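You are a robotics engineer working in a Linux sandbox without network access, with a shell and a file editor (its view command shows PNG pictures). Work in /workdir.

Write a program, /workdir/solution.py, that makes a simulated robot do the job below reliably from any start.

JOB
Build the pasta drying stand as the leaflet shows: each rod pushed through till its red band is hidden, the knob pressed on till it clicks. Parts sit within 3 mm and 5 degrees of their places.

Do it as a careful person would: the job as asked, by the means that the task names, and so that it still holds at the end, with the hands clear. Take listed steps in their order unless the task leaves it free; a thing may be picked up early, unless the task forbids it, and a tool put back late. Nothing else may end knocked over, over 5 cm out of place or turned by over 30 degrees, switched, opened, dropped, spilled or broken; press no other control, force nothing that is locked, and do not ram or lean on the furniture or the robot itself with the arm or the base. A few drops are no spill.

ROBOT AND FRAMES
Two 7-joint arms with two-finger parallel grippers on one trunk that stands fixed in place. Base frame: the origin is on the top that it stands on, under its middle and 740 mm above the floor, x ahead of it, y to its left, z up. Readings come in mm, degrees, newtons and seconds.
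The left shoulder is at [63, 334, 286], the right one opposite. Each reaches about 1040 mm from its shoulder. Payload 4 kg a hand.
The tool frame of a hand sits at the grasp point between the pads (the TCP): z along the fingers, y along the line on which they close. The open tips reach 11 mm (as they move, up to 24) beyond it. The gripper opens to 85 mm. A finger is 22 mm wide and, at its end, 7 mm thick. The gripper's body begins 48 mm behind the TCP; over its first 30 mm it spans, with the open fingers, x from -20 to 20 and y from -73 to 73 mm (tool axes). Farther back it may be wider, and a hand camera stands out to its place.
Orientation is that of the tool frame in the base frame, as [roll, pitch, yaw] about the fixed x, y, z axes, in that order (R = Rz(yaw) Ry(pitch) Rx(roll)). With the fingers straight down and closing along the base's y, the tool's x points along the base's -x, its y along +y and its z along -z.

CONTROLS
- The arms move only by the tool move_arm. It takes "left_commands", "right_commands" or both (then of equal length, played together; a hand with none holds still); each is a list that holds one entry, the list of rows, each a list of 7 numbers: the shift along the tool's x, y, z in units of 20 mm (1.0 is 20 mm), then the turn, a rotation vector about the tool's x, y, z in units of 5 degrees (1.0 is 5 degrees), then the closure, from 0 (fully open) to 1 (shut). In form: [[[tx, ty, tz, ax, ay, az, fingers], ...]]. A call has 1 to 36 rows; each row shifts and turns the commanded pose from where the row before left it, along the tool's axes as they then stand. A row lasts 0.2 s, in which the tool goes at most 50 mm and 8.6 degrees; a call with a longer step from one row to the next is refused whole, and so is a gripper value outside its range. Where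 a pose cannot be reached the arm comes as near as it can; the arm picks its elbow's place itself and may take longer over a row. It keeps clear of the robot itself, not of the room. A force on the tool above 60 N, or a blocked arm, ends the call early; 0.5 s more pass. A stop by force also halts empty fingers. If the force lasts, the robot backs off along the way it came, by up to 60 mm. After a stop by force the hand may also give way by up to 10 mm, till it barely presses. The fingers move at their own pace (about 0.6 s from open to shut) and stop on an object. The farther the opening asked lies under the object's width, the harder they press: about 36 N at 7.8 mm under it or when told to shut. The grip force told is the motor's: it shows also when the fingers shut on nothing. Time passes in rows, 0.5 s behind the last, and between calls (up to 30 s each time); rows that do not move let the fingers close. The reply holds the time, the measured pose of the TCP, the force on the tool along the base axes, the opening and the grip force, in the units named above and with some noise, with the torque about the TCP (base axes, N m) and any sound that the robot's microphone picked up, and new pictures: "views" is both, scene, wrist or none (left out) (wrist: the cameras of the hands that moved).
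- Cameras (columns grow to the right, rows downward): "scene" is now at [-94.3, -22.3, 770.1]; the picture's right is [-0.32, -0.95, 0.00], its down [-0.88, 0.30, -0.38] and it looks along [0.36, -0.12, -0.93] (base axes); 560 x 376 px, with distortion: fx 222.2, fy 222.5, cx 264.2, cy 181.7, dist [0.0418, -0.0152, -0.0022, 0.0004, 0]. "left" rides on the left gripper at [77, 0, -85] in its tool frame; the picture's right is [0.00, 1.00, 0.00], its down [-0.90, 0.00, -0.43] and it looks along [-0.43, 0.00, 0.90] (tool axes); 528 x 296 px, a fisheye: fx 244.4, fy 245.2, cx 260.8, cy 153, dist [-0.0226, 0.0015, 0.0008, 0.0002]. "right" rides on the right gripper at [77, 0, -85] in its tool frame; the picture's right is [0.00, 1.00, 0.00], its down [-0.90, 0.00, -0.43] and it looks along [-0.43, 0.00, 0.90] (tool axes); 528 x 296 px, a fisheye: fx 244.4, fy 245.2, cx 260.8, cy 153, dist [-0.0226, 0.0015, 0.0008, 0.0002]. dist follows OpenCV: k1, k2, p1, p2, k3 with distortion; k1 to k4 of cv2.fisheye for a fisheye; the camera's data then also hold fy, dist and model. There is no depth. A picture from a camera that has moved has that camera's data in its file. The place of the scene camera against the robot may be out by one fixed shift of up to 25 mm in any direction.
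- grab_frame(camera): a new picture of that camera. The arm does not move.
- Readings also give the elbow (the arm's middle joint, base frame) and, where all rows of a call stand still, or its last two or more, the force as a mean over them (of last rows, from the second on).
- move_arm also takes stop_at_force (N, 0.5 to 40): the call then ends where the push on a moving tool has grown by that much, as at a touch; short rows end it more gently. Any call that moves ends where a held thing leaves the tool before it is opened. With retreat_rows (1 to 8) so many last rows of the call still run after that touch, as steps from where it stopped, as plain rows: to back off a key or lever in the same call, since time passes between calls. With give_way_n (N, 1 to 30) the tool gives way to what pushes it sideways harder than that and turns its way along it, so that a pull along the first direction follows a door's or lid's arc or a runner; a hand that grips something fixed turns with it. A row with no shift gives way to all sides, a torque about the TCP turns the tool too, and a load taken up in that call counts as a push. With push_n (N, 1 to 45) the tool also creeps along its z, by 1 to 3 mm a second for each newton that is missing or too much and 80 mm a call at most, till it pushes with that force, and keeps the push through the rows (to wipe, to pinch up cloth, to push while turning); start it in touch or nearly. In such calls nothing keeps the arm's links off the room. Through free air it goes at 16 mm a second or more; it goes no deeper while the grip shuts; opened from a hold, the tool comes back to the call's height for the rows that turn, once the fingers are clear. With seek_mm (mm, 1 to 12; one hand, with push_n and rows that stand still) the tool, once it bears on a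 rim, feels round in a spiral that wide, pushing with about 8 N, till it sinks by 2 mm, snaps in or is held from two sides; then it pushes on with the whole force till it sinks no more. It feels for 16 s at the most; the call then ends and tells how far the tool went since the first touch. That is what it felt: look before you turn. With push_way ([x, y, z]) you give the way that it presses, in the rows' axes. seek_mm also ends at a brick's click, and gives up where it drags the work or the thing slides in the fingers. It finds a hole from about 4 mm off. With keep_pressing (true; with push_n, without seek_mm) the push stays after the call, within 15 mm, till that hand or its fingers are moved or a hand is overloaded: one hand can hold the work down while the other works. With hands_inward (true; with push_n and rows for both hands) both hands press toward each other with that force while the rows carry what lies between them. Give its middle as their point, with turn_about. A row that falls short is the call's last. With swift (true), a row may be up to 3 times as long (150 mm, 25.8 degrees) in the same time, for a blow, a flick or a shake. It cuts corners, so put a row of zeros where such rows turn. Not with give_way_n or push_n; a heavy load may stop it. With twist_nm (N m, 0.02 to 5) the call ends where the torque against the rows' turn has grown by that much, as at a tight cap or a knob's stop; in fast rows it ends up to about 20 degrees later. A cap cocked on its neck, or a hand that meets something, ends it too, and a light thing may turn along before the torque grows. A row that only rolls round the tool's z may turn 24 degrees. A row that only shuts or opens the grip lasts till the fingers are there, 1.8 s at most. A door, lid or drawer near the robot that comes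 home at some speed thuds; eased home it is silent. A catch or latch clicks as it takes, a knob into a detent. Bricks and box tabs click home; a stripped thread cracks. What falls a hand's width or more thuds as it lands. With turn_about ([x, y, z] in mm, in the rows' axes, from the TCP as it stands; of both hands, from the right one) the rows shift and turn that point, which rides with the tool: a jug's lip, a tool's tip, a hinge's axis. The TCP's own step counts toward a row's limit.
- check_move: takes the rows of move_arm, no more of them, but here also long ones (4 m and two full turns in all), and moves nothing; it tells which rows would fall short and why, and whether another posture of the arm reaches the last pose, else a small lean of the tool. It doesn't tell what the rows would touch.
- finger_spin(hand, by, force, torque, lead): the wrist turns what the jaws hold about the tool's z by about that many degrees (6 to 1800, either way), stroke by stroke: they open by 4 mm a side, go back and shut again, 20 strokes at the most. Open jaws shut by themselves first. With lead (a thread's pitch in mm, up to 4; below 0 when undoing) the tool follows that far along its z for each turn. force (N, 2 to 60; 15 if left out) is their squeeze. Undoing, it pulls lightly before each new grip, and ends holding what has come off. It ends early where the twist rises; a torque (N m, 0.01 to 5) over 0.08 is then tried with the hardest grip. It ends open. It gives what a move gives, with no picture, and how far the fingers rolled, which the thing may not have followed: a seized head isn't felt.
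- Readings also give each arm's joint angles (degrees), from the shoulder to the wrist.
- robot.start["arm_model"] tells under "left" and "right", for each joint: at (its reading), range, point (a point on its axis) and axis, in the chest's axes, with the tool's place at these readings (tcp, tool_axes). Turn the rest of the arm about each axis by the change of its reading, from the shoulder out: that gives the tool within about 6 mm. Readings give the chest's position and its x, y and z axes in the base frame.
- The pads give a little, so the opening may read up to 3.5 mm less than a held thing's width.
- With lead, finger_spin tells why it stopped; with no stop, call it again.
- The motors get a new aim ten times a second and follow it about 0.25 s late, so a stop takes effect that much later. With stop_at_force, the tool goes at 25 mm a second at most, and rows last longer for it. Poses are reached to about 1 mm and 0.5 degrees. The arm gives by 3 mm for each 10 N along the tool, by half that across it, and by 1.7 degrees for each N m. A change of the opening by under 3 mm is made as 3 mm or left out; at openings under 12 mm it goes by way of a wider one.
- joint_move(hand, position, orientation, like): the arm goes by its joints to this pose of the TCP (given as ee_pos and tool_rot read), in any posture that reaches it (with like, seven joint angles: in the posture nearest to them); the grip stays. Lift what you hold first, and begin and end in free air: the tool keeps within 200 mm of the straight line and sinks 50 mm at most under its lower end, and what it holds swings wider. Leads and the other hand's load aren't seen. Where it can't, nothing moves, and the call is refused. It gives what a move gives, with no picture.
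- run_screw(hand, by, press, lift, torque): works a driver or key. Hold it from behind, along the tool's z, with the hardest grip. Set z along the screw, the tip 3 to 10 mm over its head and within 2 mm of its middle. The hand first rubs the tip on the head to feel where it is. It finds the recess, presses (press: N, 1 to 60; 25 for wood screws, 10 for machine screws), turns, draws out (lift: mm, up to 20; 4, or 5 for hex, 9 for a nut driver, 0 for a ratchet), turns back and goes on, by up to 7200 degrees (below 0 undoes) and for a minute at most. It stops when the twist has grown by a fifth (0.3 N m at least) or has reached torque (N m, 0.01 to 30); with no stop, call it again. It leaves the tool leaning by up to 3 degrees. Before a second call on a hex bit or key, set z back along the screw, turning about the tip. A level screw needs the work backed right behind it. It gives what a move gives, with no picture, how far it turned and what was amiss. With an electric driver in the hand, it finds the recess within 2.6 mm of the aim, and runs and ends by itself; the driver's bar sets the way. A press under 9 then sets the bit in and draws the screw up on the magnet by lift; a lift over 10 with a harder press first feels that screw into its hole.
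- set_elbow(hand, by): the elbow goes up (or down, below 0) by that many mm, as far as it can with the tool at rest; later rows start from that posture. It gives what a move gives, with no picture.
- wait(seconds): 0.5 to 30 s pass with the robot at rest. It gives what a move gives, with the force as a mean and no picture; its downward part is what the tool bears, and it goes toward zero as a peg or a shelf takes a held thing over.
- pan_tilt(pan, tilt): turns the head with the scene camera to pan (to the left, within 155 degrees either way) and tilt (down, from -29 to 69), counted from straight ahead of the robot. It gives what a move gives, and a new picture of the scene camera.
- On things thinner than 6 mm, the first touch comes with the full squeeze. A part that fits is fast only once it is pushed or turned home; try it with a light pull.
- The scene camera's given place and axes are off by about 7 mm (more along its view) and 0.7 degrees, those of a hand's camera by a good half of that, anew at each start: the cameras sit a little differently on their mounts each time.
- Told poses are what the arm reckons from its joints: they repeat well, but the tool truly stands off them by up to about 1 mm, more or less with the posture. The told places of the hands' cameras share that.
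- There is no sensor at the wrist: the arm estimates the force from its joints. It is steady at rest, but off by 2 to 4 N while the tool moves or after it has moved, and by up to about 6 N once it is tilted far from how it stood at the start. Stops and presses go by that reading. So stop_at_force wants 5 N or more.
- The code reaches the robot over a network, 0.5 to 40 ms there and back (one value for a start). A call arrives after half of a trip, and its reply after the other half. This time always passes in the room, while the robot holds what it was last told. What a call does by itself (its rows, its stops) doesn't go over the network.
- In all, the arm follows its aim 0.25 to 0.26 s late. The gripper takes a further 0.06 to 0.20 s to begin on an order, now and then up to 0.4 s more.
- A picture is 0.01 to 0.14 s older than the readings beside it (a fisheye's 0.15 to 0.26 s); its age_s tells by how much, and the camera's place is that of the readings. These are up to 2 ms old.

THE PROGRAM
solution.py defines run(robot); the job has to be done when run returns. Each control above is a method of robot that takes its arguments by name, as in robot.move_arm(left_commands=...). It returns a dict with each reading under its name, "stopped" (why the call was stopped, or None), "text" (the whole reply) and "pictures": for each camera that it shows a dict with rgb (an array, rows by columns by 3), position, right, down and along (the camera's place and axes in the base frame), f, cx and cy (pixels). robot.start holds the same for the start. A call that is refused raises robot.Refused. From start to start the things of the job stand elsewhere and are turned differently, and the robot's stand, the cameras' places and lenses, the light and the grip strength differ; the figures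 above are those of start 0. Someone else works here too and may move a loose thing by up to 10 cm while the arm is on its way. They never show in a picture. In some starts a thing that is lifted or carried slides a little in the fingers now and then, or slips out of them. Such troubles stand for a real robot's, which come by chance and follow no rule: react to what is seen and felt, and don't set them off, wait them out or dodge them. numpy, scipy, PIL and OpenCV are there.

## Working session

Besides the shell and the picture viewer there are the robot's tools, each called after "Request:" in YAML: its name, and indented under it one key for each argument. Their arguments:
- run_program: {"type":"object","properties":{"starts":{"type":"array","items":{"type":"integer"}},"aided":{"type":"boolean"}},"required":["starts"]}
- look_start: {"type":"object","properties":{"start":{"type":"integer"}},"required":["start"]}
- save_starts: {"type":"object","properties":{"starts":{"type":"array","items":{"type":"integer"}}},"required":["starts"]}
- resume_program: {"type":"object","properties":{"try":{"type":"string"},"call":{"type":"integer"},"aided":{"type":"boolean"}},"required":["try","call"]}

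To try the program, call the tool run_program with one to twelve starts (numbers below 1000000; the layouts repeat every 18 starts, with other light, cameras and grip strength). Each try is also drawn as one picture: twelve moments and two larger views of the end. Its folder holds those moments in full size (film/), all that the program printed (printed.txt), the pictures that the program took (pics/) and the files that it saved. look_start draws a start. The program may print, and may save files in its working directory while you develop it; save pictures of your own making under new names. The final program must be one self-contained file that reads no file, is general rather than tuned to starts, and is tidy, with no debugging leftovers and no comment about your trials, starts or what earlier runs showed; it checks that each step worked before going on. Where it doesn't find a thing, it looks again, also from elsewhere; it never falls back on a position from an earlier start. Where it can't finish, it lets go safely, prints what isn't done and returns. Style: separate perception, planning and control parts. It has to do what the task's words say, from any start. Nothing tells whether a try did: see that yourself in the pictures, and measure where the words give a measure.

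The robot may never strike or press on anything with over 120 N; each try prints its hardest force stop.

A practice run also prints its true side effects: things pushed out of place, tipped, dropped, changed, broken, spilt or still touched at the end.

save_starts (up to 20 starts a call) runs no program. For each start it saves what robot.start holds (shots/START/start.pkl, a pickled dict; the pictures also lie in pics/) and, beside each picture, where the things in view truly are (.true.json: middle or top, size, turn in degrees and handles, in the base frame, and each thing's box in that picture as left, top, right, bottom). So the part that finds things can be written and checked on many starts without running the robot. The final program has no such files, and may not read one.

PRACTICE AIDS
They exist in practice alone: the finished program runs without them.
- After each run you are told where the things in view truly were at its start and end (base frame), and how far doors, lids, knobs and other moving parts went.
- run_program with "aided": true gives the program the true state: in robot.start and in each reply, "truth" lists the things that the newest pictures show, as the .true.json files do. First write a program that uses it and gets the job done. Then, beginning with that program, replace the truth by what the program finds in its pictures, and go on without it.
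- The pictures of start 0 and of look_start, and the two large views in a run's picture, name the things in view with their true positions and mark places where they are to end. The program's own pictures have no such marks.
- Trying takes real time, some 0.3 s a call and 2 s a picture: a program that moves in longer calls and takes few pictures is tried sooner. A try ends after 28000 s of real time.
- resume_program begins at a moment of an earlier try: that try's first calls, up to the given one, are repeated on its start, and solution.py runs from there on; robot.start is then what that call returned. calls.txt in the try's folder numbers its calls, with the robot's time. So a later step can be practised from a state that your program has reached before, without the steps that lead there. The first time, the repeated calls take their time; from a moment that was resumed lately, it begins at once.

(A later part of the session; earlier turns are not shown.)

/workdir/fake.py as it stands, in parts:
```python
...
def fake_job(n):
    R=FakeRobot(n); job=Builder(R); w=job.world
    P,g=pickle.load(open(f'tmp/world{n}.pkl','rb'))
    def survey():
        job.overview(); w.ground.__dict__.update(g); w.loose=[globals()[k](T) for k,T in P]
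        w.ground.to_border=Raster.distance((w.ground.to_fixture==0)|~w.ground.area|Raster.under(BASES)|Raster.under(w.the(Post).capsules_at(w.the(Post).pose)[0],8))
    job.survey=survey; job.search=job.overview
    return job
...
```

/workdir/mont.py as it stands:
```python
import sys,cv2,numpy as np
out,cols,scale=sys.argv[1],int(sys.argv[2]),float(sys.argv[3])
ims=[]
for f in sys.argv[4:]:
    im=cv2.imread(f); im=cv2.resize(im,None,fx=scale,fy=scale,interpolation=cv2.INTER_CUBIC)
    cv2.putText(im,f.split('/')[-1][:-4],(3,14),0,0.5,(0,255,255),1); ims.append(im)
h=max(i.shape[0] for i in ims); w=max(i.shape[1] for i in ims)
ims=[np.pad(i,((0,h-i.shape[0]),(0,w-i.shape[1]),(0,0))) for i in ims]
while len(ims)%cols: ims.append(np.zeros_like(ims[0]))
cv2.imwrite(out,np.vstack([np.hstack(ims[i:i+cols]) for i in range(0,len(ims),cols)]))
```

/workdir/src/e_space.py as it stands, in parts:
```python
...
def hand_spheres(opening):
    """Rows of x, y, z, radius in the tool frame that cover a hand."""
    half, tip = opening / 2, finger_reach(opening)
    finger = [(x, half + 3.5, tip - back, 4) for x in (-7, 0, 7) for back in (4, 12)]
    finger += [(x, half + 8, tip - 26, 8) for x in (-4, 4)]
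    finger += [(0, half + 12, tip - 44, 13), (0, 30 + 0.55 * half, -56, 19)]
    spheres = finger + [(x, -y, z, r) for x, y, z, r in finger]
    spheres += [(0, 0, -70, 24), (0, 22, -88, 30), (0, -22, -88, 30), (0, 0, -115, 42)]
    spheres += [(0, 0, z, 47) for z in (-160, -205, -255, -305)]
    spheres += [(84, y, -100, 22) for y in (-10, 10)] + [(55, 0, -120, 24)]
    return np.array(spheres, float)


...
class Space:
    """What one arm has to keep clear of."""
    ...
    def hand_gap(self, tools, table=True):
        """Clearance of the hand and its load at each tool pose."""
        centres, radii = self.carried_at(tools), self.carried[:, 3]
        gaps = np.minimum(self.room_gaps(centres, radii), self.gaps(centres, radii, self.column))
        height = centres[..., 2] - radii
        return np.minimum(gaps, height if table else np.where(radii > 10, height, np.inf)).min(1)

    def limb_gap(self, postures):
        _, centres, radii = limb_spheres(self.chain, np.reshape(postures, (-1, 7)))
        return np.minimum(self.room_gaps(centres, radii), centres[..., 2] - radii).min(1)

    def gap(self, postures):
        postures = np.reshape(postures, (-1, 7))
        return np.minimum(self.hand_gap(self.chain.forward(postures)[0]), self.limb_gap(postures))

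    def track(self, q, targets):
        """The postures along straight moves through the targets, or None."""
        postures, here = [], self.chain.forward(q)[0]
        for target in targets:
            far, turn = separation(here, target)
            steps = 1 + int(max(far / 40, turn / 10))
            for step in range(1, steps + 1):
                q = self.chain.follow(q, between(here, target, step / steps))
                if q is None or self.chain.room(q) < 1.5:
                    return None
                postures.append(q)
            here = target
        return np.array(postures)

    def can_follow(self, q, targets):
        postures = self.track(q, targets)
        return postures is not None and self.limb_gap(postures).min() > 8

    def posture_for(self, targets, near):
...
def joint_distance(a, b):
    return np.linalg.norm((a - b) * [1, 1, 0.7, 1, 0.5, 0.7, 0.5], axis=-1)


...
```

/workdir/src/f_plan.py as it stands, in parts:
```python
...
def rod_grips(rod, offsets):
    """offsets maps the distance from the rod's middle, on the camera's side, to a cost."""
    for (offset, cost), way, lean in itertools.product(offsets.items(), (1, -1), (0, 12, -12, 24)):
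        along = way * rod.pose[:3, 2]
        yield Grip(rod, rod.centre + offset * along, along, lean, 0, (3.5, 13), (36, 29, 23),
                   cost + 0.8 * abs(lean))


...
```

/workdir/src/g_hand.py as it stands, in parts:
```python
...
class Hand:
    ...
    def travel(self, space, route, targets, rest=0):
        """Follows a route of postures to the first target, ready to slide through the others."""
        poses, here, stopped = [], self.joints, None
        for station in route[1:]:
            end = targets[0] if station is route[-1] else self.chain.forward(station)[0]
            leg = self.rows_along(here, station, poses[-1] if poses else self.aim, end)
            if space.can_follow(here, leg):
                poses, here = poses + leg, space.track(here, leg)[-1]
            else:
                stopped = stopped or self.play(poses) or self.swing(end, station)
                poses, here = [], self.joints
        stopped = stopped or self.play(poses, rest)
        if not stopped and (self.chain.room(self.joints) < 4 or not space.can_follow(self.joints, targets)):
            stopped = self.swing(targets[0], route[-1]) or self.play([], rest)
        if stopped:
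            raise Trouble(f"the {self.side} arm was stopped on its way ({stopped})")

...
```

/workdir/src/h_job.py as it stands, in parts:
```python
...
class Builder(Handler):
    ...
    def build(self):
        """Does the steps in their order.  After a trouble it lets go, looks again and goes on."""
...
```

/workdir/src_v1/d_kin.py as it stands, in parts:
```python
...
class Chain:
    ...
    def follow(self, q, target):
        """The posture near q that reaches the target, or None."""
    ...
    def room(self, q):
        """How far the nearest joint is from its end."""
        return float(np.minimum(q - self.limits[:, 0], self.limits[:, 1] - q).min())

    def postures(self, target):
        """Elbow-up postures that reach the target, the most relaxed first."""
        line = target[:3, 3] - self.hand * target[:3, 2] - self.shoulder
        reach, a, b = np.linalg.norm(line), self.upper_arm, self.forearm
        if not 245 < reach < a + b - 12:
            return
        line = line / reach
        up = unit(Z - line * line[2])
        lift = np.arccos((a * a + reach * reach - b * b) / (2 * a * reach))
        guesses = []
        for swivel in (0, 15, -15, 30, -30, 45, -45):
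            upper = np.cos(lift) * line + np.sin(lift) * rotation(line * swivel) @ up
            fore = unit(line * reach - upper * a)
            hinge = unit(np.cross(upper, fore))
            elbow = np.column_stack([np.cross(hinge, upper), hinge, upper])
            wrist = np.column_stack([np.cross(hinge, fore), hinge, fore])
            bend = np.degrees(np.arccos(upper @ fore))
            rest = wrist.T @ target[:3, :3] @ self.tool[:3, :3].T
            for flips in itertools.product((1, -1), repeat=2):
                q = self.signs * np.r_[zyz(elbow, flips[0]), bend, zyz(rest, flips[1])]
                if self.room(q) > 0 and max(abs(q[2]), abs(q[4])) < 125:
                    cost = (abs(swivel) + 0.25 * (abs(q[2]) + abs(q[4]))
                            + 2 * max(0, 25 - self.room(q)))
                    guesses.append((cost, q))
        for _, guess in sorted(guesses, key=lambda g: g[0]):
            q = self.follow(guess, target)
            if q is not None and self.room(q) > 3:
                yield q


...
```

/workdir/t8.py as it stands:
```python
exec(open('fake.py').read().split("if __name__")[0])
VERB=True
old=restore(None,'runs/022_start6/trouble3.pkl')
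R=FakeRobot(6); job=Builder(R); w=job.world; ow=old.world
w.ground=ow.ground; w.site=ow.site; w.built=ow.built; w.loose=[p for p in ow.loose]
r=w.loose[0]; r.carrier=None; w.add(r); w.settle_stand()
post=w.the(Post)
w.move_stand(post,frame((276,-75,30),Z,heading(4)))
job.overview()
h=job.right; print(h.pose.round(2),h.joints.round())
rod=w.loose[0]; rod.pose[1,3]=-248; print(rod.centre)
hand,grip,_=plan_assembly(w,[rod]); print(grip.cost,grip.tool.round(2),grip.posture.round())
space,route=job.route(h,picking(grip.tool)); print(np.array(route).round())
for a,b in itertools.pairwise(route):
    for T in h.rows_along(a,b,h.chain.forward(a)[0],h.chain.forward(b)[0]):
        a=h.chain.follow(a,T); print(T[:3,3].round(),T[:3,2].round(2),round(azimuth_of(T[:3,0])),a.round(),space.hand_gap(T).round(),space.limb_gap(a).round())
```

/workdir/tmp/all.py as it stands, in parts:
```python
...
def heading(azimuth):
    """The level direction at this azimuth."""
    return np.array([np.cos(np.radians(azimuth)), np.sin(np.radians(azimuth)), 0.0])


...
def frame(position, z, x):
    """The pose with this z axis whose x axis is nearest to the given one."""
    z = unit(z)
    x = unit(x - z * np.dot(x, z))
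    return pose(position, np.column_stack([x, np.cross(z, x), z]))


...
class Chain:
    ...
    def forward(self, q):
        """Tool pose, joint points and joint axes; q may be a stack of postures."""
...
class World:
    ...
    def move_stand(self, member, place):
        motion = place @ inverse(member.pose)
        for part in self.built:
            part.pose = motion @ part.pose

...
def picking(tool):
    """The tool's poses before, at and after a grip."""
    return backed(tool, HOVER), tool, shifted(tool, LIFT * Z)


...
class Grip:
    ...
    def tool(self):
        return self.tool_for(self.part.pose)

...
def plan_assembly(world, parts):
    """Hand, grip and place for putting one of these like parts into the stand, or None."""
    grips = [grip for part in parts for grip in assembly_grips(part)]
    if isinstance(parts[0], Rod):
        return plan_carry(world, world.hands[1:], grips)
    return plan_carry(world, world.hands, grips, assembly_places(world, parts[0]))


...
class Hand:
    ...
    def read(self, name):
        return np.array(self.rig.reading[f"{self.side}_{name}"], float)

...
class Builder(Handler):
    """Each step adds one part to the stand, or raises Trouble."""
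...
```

View /workdir/tmp/m.png

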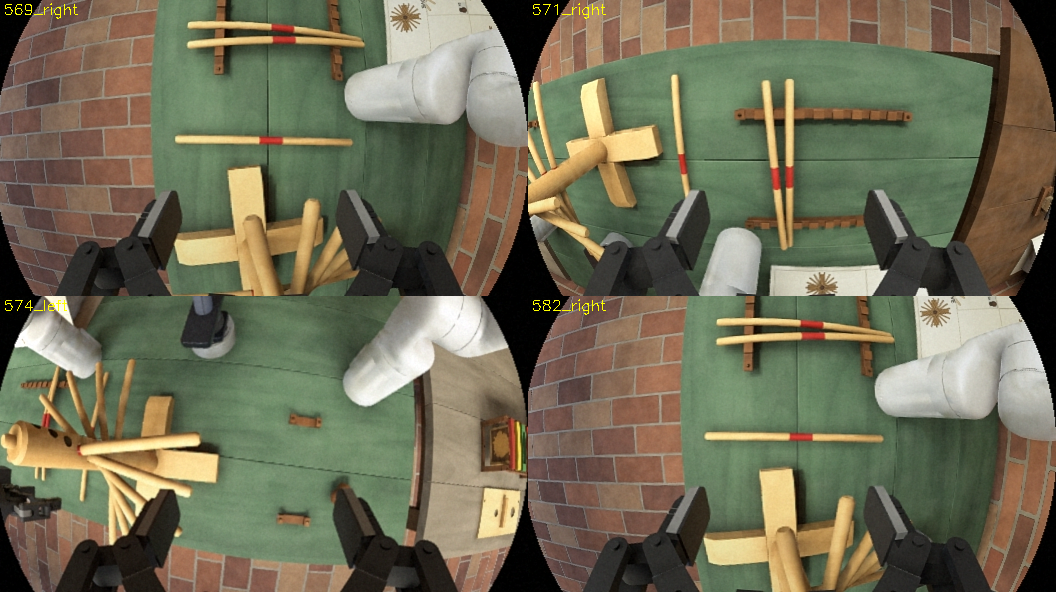

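```bash
cd /workdir && cat >> t8.py <<'E'
print('----')
import json
j=json.load(open('runs/022_start6/pics/574_left.json')); 
def ray(j,u,v):
    x=(u-j['cx'])/j['f']; y=(v-j['cy'])/j['fy']; t=np.hypot(x,y); t0=t
    for _ in range(5): t=t0/(1-0.0226*t*t+0.0015*t**4)
    return np.sin(t)*(x*np.array(j['right'])+y*np.array(j['down']))/t0+np.cos(t)*np.array(j['along'])
r=ray(j,35,210)
for y in (-200,-250,-300,-350): print(np.array(j['position'])+r*(y-j['position'][1])/r[1])
for yaw in (0,4,8):
  for y in (-78,-84):
    w.move_stand(post,frame((276,y,30),Z,heading(yaw)))
    p=plan_assembly(w,[rod])
    if p is None: print('none'); continue
    grip=p[1]; space,route=job.route(h,picking(grip.tool)); print(yaw,y,round(grip.cost,1),grip.tool[:3,3].round(),[h.chain.forward(q)[0][:3,3].round() for q in route],space.gap(route).round())
E
python3 t8.py | sed -n '/----/,$p'; python3 -c "
import cv2
a=cv2.imread('runs/022_start6/pics/574_left.png')[60:296,0:260]; b=cv2.imread('runs/022_start6/pics/663_left.png')[60:296,0:260]
import numpy as np
cv2.imwrite('tmp/m.png',cv2.resize(np.hstack([a,b]),None,fx=2.2,fy=2.2,interpolation=cv2.INTER_CUBIC))"
```

```text
----
[ 376.44 -200.    193.57]
[ 392.7  -250.    154.78]
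[ 408.95 -300.    115.99]
[ 425.21 -350.     77.2 ]
0 -78 3.1 [ 372. -253.   25.] [array([ 329., -430.,  270.]), array([ 372., -253.,  115.])] [78. 29.]
0 -84 3.1 [ 372. -253.   25.] [array([ 329., -430.,  270.]), array([ 372., -253.,  115.])] [78. 26.]
4 -78 3.1 [ 372. -253.   25.] [array([ 329., -430.,  270.]), array([ 372., -253.,  115.])] [78. 21.]
4 -84 3.1 [ 372. -253.   25.] [array([ 329., -430.,  270.]), array([ 372., -253.,  115.])] [78. 19.]
8 -78 3.1 [ 372. -253.   25.] [array([ 329., -430.,  270.]), array([ 372., -253.,  115.])] [78. 15.]
8 -84 13.5 [ 376. -253.   26.] [array([ 329., -430.,  270.]), array([ 394., -254.,  115.])] [78. 58.]
```

View /workdir/tmp/m.png

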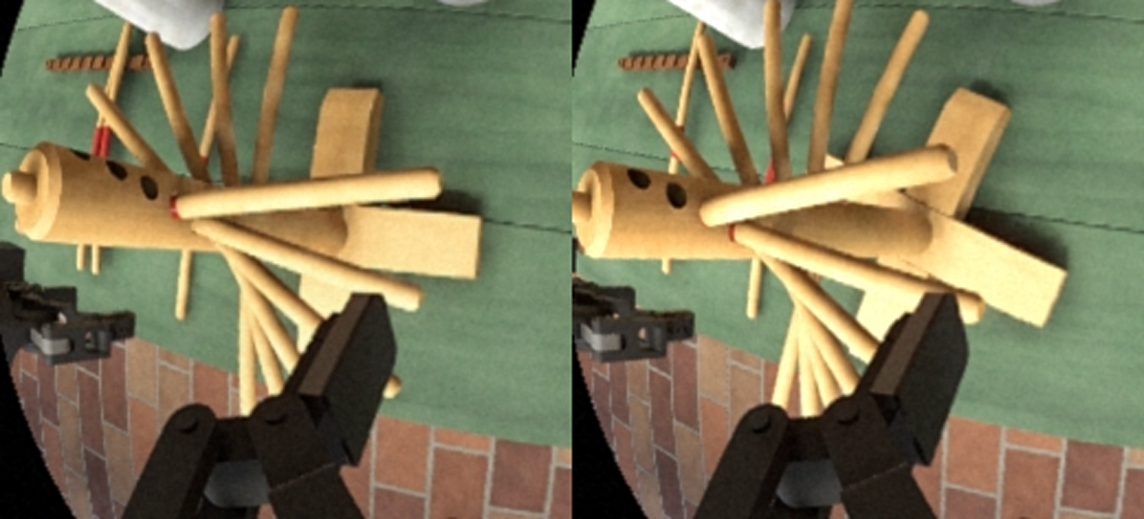

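```bash
cd /workdir && cat > solution.py <<'E'
exec(open('/workdir/dev.py').read())
def run(robot):
    print(robot.start['text'])
    job=Builder(robot); print(job.right.chain.limits)
    robot.grab_frame(camera='scene'); robot.grab_frame(camera='left'); robot.grab_frame(camera='right')
E
```

```text
(no output)
```

Request:
resume_program:
  try: "022_start6"
  call: 521

```text
start 6: the program ran to its end; ended at 882 s after 3 calls; force stops 1, the hardest at 74 N; side effects: none; picture: runs/023_start6/film.png
truly, at the start (base frame, mm): lower foot bar middle [193.0, -135.0, 15.0], turned 160.0 degrees; upper foot bar middle [276.0, 126.0, 15.0], turned 172.0 degrees; drilled post middle [219.0, 212.0, 27.0], turned 90.0 degrees; drying rod middle [225.0, -607.0, 18.0], turned 180.0 degrees; drying rod middle [225.0, -577.0, 18.0], turned 180.0 degrees; drying rod middle [225.0, -548.0, 18.0], turned 180.0 degrees; drying rod middle [225.0, -519.0, 18.0], turned 180.0 degrees; drying rod middle [241.0, -695.0, 6.0], turned -5.0 degrees; drying rod middle [225.0, -462.0, 18.0], turned 180.0 degrees; drying rod middle [225.0, -433.0, 18.0], turned 180.0 degrees; drying rod middle [225.0, -404.0, 18.0], turned 180.0 degrees; drying rod middle [242.0, -245.0, 6.0], turned -2.0 degrees; acorn knob middle [165.0, -21.0, 17.0], turned 155.0 degrees
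truly, at the end (base frame, mm): lower foot bar middle [277.0, -70.0, 15.0], turned -177.0 degrees; upper foot bar middle [277.0, -70.0, 15.0], turned -87.0 degrees; drilled post middle [278.0, -73.0, 174.0], turned 3.0 degrees; drying rod middle [279.0, -73.0, 152.0], turned 3.0 degrees; drying rod middle [279.0, -73.0, 172.0], turned 24.0 degrees; drying rod middle [276.0, -77.0, 212.0], turned 63.0 degrees; drying rod middle [274.0, -77.0, 192.0], turned 42.0 degrees; drying rod middle [277.0, -72.0, 252.0], turned 102.0 degrees; drying rod middle [277.0, -79.0, 232.0], turned 83.0 degrees; drying rod middle [226.0, -432.0, 18.0], turned 180.0 degrees; drying rod middle [225.0, -411.0, 21.0], turned -176.0 degrees; drying rod middle [243.0, -249.0, 6.0], turned -2.0 degrees; acorn knob middle [290.0, 292.0, 16.0], turned -149.0 degrees
time: 882.0
left_ee_pos: [331.9, 225.0, 268.6]
left_tool_rot: [176.7, -5.8, 0.1]
left_ft_force: [-1.8, 0.9, 1.6]
left_torque: [-0.13, -0.15, -0.08]
left_gripper_width: 85.0
left_gripper_force: 0.0
left_joint angles: [14.1, -4.0, -5.2, 118.3, -1.8, 59.2, -18.4]
left_elbow: [31.9, 343.2, 706.0]
right_ee_pos: [373.6, -238.8, 149.2]
right_tool_rot: [-177.0, 3.2, 0.4]
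right_ft_force: [-0.5, -0.4, 0.2]
right_torque: [-0.18, -0.1, -0.03]
right_gripper_width: 85.0
right_gripper_force: 0.0
right_joint angles: [137.2, -44.0, 96.7, 121.3, 45.7, 62.3, -63.7]
right_elbow: [280.0, -516.1, 593.0]
right joints allow a turn about the tool's z of: [160.0, -270.0]
chest position: [0.1, 0.1, 285.7]
chest axes: [[1.0, 0.0, 0.0], [0.0, 1.0, 0.0], [0.0, 0.0, 1.0]]
head pan, tilt: [-19.1, 61.6]
stops so far: 1, the hardest at 74 N
stopped in row 16 (right hand): the force on the tool passed its limit at 74 N (the readings are from after the stop); the commanded pose is now the measured one
[[-175.  175.]
 [-126.  126.]
 [-175.  175.]
 [   2.  145.]
 [-175.  175.]
 [-117.  117.]
 [-175.  175.]]
```

```bash
cd /workdir && echo "exec(open('/workdir/dev.py').read())" > solution.py; sed -n 112,126p runs/022_start3/printed.txt | cut -c1-130; grep -n "home\|band" runs/022_start3/printed.txt | cut -c1-60 | paste - - ; grep -n "home\|band" runs/022_start6/printed.txt | cut -c1-60 | paste - -;  python3 mont.py tmp/m.png 3 0.85 $(ls runs/022_start3/pics/*.png | awk -F/ '{split($4,a,"_"); if (a[1]>=329 && a[1]<=339) print}') $(ls runs/022_start3/pics/*.png | tail -4)
```

```text
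take rod right [ 325. -569.   18.] 0.0 29 447.9
check rod [0.11 0.1  0.22] 62/64 7/7 10/10
 hold [ 0.41  0.78  0.32 -0.11 -0.83  0.15] 12/19 7/7 11.2
steady -21.07 [242.64 -72.68 300.16] 172.79 -0.64
 post [0.79 1.87 0.14] [-0.03 -0.01 -0.15] 53/68 47/56
 post [-0.68  0.96  0.36] [-0.12  0.06  0.25] 37/54 39/56
 hold [ 1.88 -0.05 -3.09  0.04 -2.24 -0.12] 6/18 7/7 11.2
pivot 4.5 38.32
 rod [-0.84 -0.72  3.38  0.08 -1.84  0.69] 74/101 7/9 6/10 | 46/70 38/56
 rod [ 0.13 -0.23  0.32  0.04 -0.13 -0.28] 146/182 14/18 15/20 | 85/121 76/112
 rod [-0.68 -0.22  0.55  0.04 -0.14 -0.18] 221/262 14/21 25/30 | 124/179 114/168
 rod [ 0.28 -0.32  0.18  0.05 -0.08  0.02] 58/86 13/18 10/10 | 45/74 23/42
 home [ 3.39 -0.1   1.93] 0.75
 band 0.0 0.0
== step 9 done at 493.7 cpu 49
42: home [1.39 0.98 0.81] -0.4	43: band 0.0 0.0
57: home [1.77 2.09 1.51] -0.69	58: band 0.0 0.0
72: home [ 4.22 -0.42  0.39] 0.07	73: band 0.0 0.0
87: home [2.91 0.03 1.04] -0.6	88: band 0.0 0.0
109: home [2.21 0.26 0.67] -0.21	110: band 0.0 0.0
124: home [ 3.39 -0.1   1.93] 0.75	125: band 0.0 0.0
139: home [ 3.29 -1.22  0.97] -0.62	140: band 0.0 0.0
154: home [ 0.78 -0.65 -0.22] 0.36	155: band 0.0 0.0
169: home [1.9  0.56 0.86] -1.51	170: band 0.0 0.0
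52: home [-0.58 -0.39 -0.31] -0.81	53: band 0.0 0.0
67: home [-0.06  0.44 -0.1 ] -1.05	68: band 0.0 0.0
82: home [-0.6  -0.89 -0.  ] -0.01	83: band 0.0 0.0
97: home [ 1.11 -1.9   0.71] -1.23	98: band 0.0 0.0
112: home [ 0.03 -0.94 -0.5 ] -1.14	113: band 0.0 0.0
176: home [-0.64  1.01 -1.6 ] -0.62	177: band 0.0 0.0
221: home [ 0.78 -1.18  0.47] -0.92	222: band 0.0 0.0
253: home [-0.14 -1.27  0.2 ] -0.91	254: band 0.0 0.0
275: home [-1.   -0.47 -1.41] 0.95	276: band 0.0 0.0
```

View /workdir/tmp/m.png

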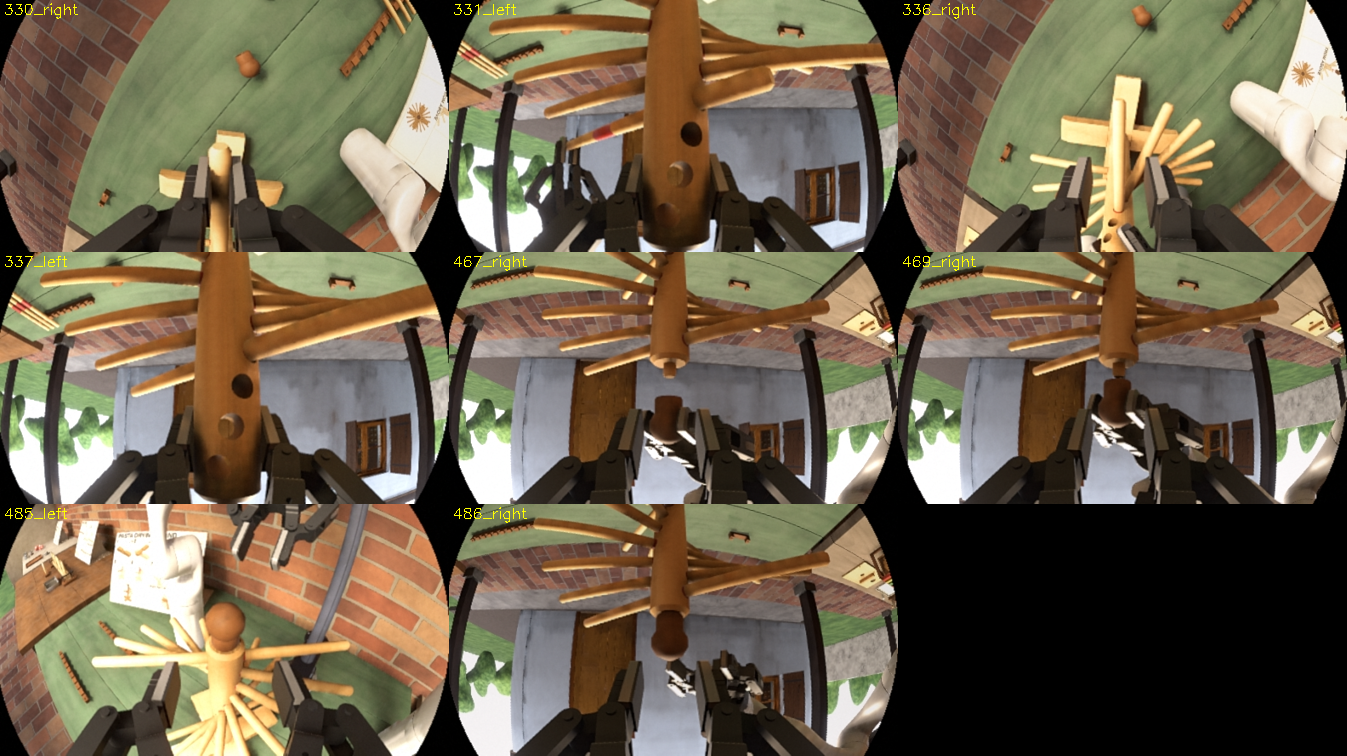

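```bash
cd /workdir && cp -r src src_v2 && python3 - <<'E'
import re
def sub(f,a,b,n=1):
    s=open(f).read(); assert s.count(a)>=1,(f,a); open(f,'w').write(s.replace(a,b) if n==0 else s.replace(a,b,n))
K='src/d_kin.py'; S='src/e_space.py'; H='src/g_hand.py'; P='src/f_plan.py'; J='src/h_job.py'
sub(K,'''    def postures(self, target):''','''    @staticmethod
    def regular(q, margin=0.0):
        """Whether shoulder and wrist are bent; near straight, tool moves make them whirl round."""
        return min(q[1], abs(q[5])) > 8 + margin

    def postures(self, target):''')
sub(K,"if self.room(q) > 0 and max(abs(q[2]), abs(q[4])) < 125:","if self.room(q) > 0 and self.regular(q, 5) and max(abs(q[2]), abs(q[4])) < 125:")
sub(S,"if q is None or self.chain.room(q) < 1.5:","if q is None or self.chain.room(q) < 1.5 or not self.chain.regular(q):")
sub(S,'''    finger += [(x, half + 8, tip - 26, 8) for x in (-4, 4)]''','''    finger += [(x, half + 7.5, tip - 18, 5.5) for x in (-4, 4)]
    finger += [(x, half + 8, tip - 26, 8) for x in (-4, 4)]''')
sub(S,'''    def can_follow(self, q, targets):
        postures = self.track(q, targets)
        return postures is not None and self.limb_gap(postures).min() > 8
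''','''    def can_follow(self, q, targets):
        return self.track(q, targets) is not None
''')
sub(S,'''        """The postures along straight moves through the targets, or None."""''','''        """The posture after straight moves through the targets, or None if the arm can't follow."""''')
sub(S,"        return np.array(postures)\n","        return q if self.limb_gap(postures).min() > 8 else None\n")
sub(H,'''            if space.can_follow(here, leg):
                poses, here = poses + leg, space.track(here, leg)[-1]''','''            arrival = space.track(here, leg)
            if arrival is not None and joint_distance(arrival, station) < 55:
                poses, here = poses + leg, arrival''')
sub(P,"lean, 0, (3.5, 13), (36, 29, 23),","lean, 0, (3.5, 8.5), (36, 29, 22),")
E
cat > t9.py <<'E'
exec(open('fake.py').read().split("if __name__")[0])
_path=Space.path
def path(s,a,b):
    r=_path(s,a,b)
    if r is None:
        print('   NOPATH',a.round(),b.round(),s.gap([a,b]).round(),s.hand_gap(s.chain.forward(np.array([a,b]))[0]).round(),s.chain.forward(np.array([a,b]))[0][:,:3,3].round().tolist())
        _c[0]+=1; pickle.dump((s,a,b),open(f'tmp/nopath_{n}_{_c[0]}.pkl','wb'))
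    return r
Space.path=path; _c=[0]
_pf=Space.posture_for
for n in [int(a) for a in sys.argv[1:]]:
    job=fake_job(n); t0=time.time(); print('LAYOUT',n); _d=debug; debug=lambda *a:None; job.build(); R=job.rig.robot
    print('  time',round(R.t),'calls',R.calls,'pics',R.pics,'swings',R.swings,'cpu',round(time.time()-t0))
E
export OMP_NUM_THREADS=1 OPENBLAS_NUM_THREADS=1; rm -f tmp/nopath*; (timeout 560 python3 t9.py 0 1 2 3 4 5 6 7 8 > tmp/fakeA.txt 2>&1 & timeout 560 python3 t9.py 9 10 11 12 13 14 15 16 17 > tmp/fakeB.txt 2>&1; wait); cat tmp/fakeA.txt tmp/fakeB.txt | grep -v "HEARD\|is built" | cut -c1-220
```

```text
LAYOUT 0
  time 692 calls 332 pics 143 swings 48 cpu 19
LAYOUT 1
   NOPATH [-22.  15.  -0.  98.   0.  67.   0.] [100.  23.   0. 108.  40.  75.  44.] [128.  20.] [128.  20.] [[431.0, 480.0, 260.0], [199.0, -6.0, 240.0]]
At part 4 of 13: the left arm has no free path to [199.  -6. 240.].
   NOPATH [ -66.   20. -105.  117.   23.   64.  -48.] [ 76.  27. -32. 108.  49.  85.  34.] [151.  32.] [151.  32.] [[332.0, 225.0, 268.0], [199.0, -6.0, 240.0]]
At part 4 of 13: the left arm has no free path to [199.  -6. 240.].
  time 803 calls 390 pics 163 swings 59 cpu 40
LAYOUT 2
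   NOPATH [-105.   21. -102.  115.   22.   66.   -6.] [ 94.  30.  28. 109. -20.  45. -65.] [51. 21.] [195.  25.] [[329.0, -430.0, 270.0], [171.0, 71.0, 115.0]]
  time 649 calls 316 pics 143 swings 37 cpu 16
LAYOUT 3
  time 644 calls 307 pics 139 swings 39 cpu 19
LAYOUT 4
   NOPATH [-66.  34.  20.  99. -15.  49.  79.] [100.  25.  33. 120. -21.  41. -36.] [34. 21.] [34. 39.] [[148.0, -787.0, 115.0], [152.0, 18.0, 115.0]]
  time 672 calls 322 pics 143 swings 43 cpu 22
LAYOUT 5
  time 622 calls 306 pics 139 swings 33 cpu 16
LAYOUT 6
  time 665 calls 323 pics 143 swings 37 cpu 23
LAYOUT 7
At part 1 of 13: the left arm has no free path to [ 357. -365.   91.].
At part 1 of 13: the left arm has no free path to [ 269. -208.  110.].
At part 1 of 13: the left arm has no free path to [ 162. -165.  115.].
At part 1 of 13: the left arm has no free path to [ 180. -251.  115.].
   NOPATH [ 69.  21. 116. 118. -23.  70.  55.] [ 96.  28.  31. 114. -20.  43. -69.] [145.  59.] [167.  59.] [[329.0, -430.0, 270.0], [168.0, 44.0, 115.0]]
   NOPATH [ 89.  12. -12. 101.  56.  72.  74.] [ 76.  64.  -0.  38.  19.  70. 111.] [37. 36.] [37. 36.] [[230.0, -106.0, 372.0], [327.0, -359.0, 110.0]]
  time 907 calls 408 pics 169 swings 85 cpu 43
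LAYOUT 8
  time 673 calls 323 pics 143 swings 38 cpu 19
/workdir/tmp/all.py:1874: UserWarning: Gimbal lock detected. Setting third angle to zero since it is not possible to uniquely determine all angles.
  self.reading = getattr(self.robot, control)(**arguments)
LAYOUT 9
  time 715 calls 340 pics 147 swings 45 cpu 23
LAYOUT 10
   NOPATH [ -61.   29.   17.  110.  -12.   43. -114.] [ 79.  29.  -0. 108.   0.  43. -79.] [78. 20.] [78. 28.] [[183.0, -724.0, 114.0], [137.0, 79.0, 115.0]]
   NOPATH [ 94.  37.   0.  98.  -0.  45. -59.] [ 74.  57.   0.  54.   0.  69. -39.] [28. 10.] [28. 10.] [[28.0, -142.0, 90.0], [239.0, -293.0, 90.0]]
   NOPATH [ 75.  56.   3.  52.  -2.  72. -38.] [-22.  15.   0.  98.  -0.  67.   0.] [14. 35.] [14. 35.] [[239.0, -292.0, 114.0], [431.0, 480.0, 260.0]]
   NOPATH [ 75.  56.   3.  52.  -2.  72. -38.] [11. 13. 44. 77. -9. 93. 10.] [14. 68.] [ 14. 102.] [[239.0, -292.0, 114.0], [431.0, 480.0, 400.0]]
   NOPATH [ 75.  56.   3.  52.  -2.  72. -38.] [-22.  28.   0.  78.  -0.  74.   0.] [14. 48.] [ 14. 121.] [[239.0, -292.0, 114.0], [524.0, 517.0, 260.0]]
   NOPATH [ 75.  56.   3.  52.  -2.  72. -38.] [-22.  27.   0.  54.  -0.  99.   0.] [14. 50.] [ 14. 164.] [[239.0, -292.0, 114.0], [524.0, 517.0, 400.0]]
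   NOPATH [ 75.  56.   3.  52.  -2.  72. -38.] [-14.  17.  42.  99. -12.  68.  13.] [ 14. -13.] [ 14. -13.] [[239.0, -292.0, 114.0], [343.0, 613.0, 260.0]]
   NOPATH [ 75.  56.   3.  52.  -2.  72. -38.] [-12.  13.  44.  77.  -9.  93.  10.] [14. 63.] [14. 92.] [[239.0, -292.0, 114.0], [343.0, 613.0, 400.0]]
   NOPATH [ 75.  56.   3.  52.  -2.  72. -38.] [-45.  28.   0.  78.  -0.  74.   0.] [14.  7.] [14.  7.] [[239.0, -292.0, 114.0], [414.0, 684.0, 260.0]]
   NOPATH [ 75.  56.   3.  52.  -2.  72. -38.] [-45.  27.   0.  54.  -0.  99.   0.] [14. 44.] [14. 95.] [[239.0, -292.0, 114.0], [414.0, 684.0, 400.0]]
At part 12 of 13: the right arm has no free path to [ 485. -413.  376.].
   NOPATH [ 75.  56.   3.  52.  -2.  72. -38.] [ 24.  18.   0.  88. -16. 102. 148.] [14. 72.] [14. 76.] [[239.0, -292.0, 114.0], [290.0, 135.0, 337.0]]
   NOPATH [ -87.   36. -112.  111.  -15.   68. -103.] [-151.   20.  107.  127.   48.   73.  -38.] [25. 36.] [25. 36.] [[289.0, -168.0, 405.0], [193.0, -90.0, 392.0]]
At part 13 of 13: the right arm has no free path to [193. -90. 392.].
  time 855 calls 398 pics 169 swings 47 cpu 56
LAYOUT 11
   NOPATH [-104.   21. -102.  115.   22.   66.   -6.] [  54.   29.  -31.  114.   22.   42. -101.] [53. 53.] [189.  53.] [[329.0, -430.0, 270.0], [152.0, 40.0, 115.0]]
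   NOPATH [102.  11.   3. 103.  53.  71.  74.] [  74.   56.   -0.   52.   -4.   62. -160.] [37. 15.] [37. 26.] [[232.0, -87.0, 372.0], [241.0, -346.0, 114.0]]
   NOPATH [102.  11.   3. 103.  53.  71.  74.] [  74.   56.   -0.   52.   -4.   62. -160.] [37. 16.] [37. 23.] [[232.0, -87.0, 372.0], [241.0, -346.0, 114.0]]
At part 13 of 13: the left arm has no free path to [ 241. -346.  114.].
   NOPATH [114.  21. 119. 120. -24.  67.  14.] [74. 56. -0. 52. -4. 62. 20.] [87. 26.] [116.  26.] [[332.0, 225.0, 268.0], [241.0, -346.0, 114.0]]
   NOPATH [-104.   20. -105.  111.  -31.   79.  -79.] [-150.   21.  112.  132.   50.   68.  -39.] [30. 26.] [30. 26.] [[290.0, -177.0, 405.0], [220.0, -108.0, 378.0]]
At part 13 of 13: the right arm has no free path to [ 220. -108.  378.].
   NOPATH [114.  21. 119. 120. -24.  67.  14.] [  80.   57.   18.   53.  -20.   64. -152.] [87. 26.] [116.  26.] [[332.0, 225.0, 268.0], [241.0, -346.0, 114.0]]
   NOPATH [114.  21. 119. 120. -24.  67.  14.] [  80.   57.   18.   53.  -20.   64. -152.] [87. 26.] [116.  26.] [[332.0, 225.0, 268.0], [241.0, -346.0, 114.0]]
At part 13 of 13: the left arm has no free path to [ 241. -346.  114.].
   NOPATH [114.  21. 119. 120. -24.  67.  14.] [74. 56. -0. 52. -4. 62. 20.] [87. 26.] [116.  26.] [[332.0, 225.0, 268.0], [241.0, -346.0, 114.0]]
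   NOPATH [-104.   20. -105.  111.  -31.   79.  -79.] [-150.   21.  112.  132.   50.   68.  -39.] [30. 26.] [30. 26.] [[290.0, -177.0, 405.0], [220.0, -108.0, 378.0]]
At part 13 of 13: the right arm has no free path to [ 220. -108.  378.].
   NOPATH [114.  21. 119. 120. -24.  67.  14.] [  80.   57.   18.   53.  -20.   64. -152.] [87. 26.] [116.  26.] [[332.0, 225.0, 268.0], [241.0, -346.0, 114.0]]
   NOPATH [114.  21. 119. 120. -24.  67.  14.] [  80.   57.   18.   53.  -20.   64. -152.] [87. 26.] [116.  26.] [[332.0, 225.0, 268.0], [241.0, -346.0, 114.0]]
At part 13 of 13: the left arm has no free path to [ 241. -346.  114.].
Not done.
  time 874 calls 392 pics 163 swings 75 cpu 91
LAYOUT 12
At part 1 of 13: the left arm has no free path to [ 146. -226.  115.].
  time 693 calls 326 pics 149 swings 37 cpu 20
LAYOUT 13
  time 628 calls 311 pics 139 swings 36 cpu 24
LAYOUT 14
  time 687 calls 326 pics 147 swings 37 cpu 19
LAYOUT 15
   NOPATH [ 31.  35.  87.  99. -36.  81.  40.] [ 86.  47.   0. 109.  36.  78. 123.] [105.  26.] [219.  26.] [[431.0, -480.0, 260.0], [255.0, -101.0, 127.0]]
At part 3 of 13: the right arm has no free path to [ 255. -101.  127.].
   NOPATH [ 69.  21. 116. 118. -23.  69.  55.] [ 86.  47.   0. 109.  36.  78. 123.] [89. 27.] [179.  27.] [[329.0, -430.0, 270.0], [255.0, -101.0, 127.0]]
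At part 3 of 13: the right arm has no free path to [ 255. -101.  127.].
   NOPATH [-53.  16. -44.  75.  11.  93. -11.] [93. 38.  0. 87. 52. 74. 57.] [86. 23.] [97. 23.] [[431.0, 480.0, 400.0], [265.0, -163.0, 236.0]]
At part 4 of 13: the left arm has no free path to [ 265. -163.  236.].
   NOPATH [ -66.   20. -105.  117.   23.   64.  -48.] [93. 38.  0. 87. 52. 74. 57.] [80. 30.] [169.  30.] [[332.0, 225.0, 268.0], [265.0, -163.0, 236.0]]
At part 4 of 13: the left arm has no free path to [ 265. -163.  236.].
   NOPATH [ -66.   20. -105.  117.   23.   64.  -48.] [93. 38.  0. 87. 52. 74. 57.] [80. 30.] [169.  30.] [[332.0, 225.0, 268.0], [265.0, -163.0, 236.0]]
At part 4 of 13: the left arm has no free path to [ 265. -163.  236.].
   NOPATH [ -66.   20. -105.  117.   23.   64.  -48.] [93. 38.  0. 87. 52. 74. 57.] [80. 31.] [169.  31.] [[332.0, 225.0, 268.0], [265.0, -163.0, 236.0]]
At part 4 of 13: the left arm has no free path to [ 265. -163.  236.].
   NOPATH [ -66.   20. -105.  117.   23.   64.  -48.] [93. 38.  0. 87. 52. 74. 57.] [80. 31.] [169.  31.] [[332.0, 225.0, 268.0], [265.0, -163.0, 236.0]]
At part 4 of 13: the left arm has no free path to [ 265. -163.  236.].
Not done.
  time 694 calls 287 pics 79 swings 98 cpu 51
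LAYOUT 16
   NOPATH [-7. 15. 20. 98. -6. 67.  6.] [ 70.  26.  -0. 114.   0.  40. -74.] [156.  33.] [220.  47.] [[431.0, -480.0, 260.0], [192.0, 33.0, 115.0]]
   NOPATH [ 89.  14. -11. 107.  58.  70.  67.] [  9.  17.  42.  99. -12.  68.  13.] [23. 31.] [23. 31.] [[234.0, -91.0, 336.0], [431.0, 480.0, 260.0]]
   NOPATH [ 89.  14. -11. 107.  58.  70.  67.] [11. 13. 44. 77. -9. 93. 10.] [23. 68.] [ 23. 104.] [[234.0, -91.0, 336.0], [431.0, 480.0, 400.0]]
   NOPATH [ 89.  14. -11. 107.  58.  70.  67.] [ -6.  29.  27.  79. -13.  75.  11.] [23. 54.] [ 23. 119.] [[234.0, -91.0, 336.0], [524.0, 517.0, 260.0]]
   NOPATH [ 89.  14. -11. 107.  58.  70.  67.] [-22.  27.   0.  54.  -0.  99.   0.] [23. 50.] [ 23. 162.] [[234.0, -91.0, 336.0], [524.0, 517.0, 400.0]]
   NOPATH [ 89.  14. -11. 107.  58.  70.  67.] [-14.  17.  42.  99. -12.  68.  13.] [ 23. -13.] [ 23. -13.] [[234.0, -91.0, 336.0], [343.0, 613.0, 260.0]]
   NOPATH [ 89.  14. -11. 107.  58.  70.  67.] [-12.  13.  44.  77.  -9.  93.  10.] [23. 63.] [23. 96.] [[234.0, -91.0, 336.0], [343.0, 613.0, 400.0]]
   NOPATH [ 89.  14. -11. 107.  58.  70.  67.] [-29.  29.  27.  79. -13.  75.  11.] [23. -0.] [23. -0.] [[234.0, -91.0, 336.0], [414.0, 684.0, 260.0]]
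   NOPATH [ 89.  14. -11. 107.  58.  70.  67.] [-45.  27.   0.  54.  -0.  99.   0.] [23. 44.] [23. 97.] [[234.0, -91.0, 336.0], [414.0, 684.0, 400.0]]
  time 681 calls 326 pics 146 swings 32 cpu 39
LAYOUT 17
At part 1 of 13: the right arm has no free path to [220. 258.  90.].
   NOPATH [ 92.  38.  -2. 101.  31.  30. 112.] [ 23.  27.   0.  91. -58. 109. 129.] [33. 45.] [33. 45.] [[95.0, -215.0, 91.0], [247.0, -19.0, 423.0]]
  time 763 calls 365 pics 155 swings 55 cpu 33
```

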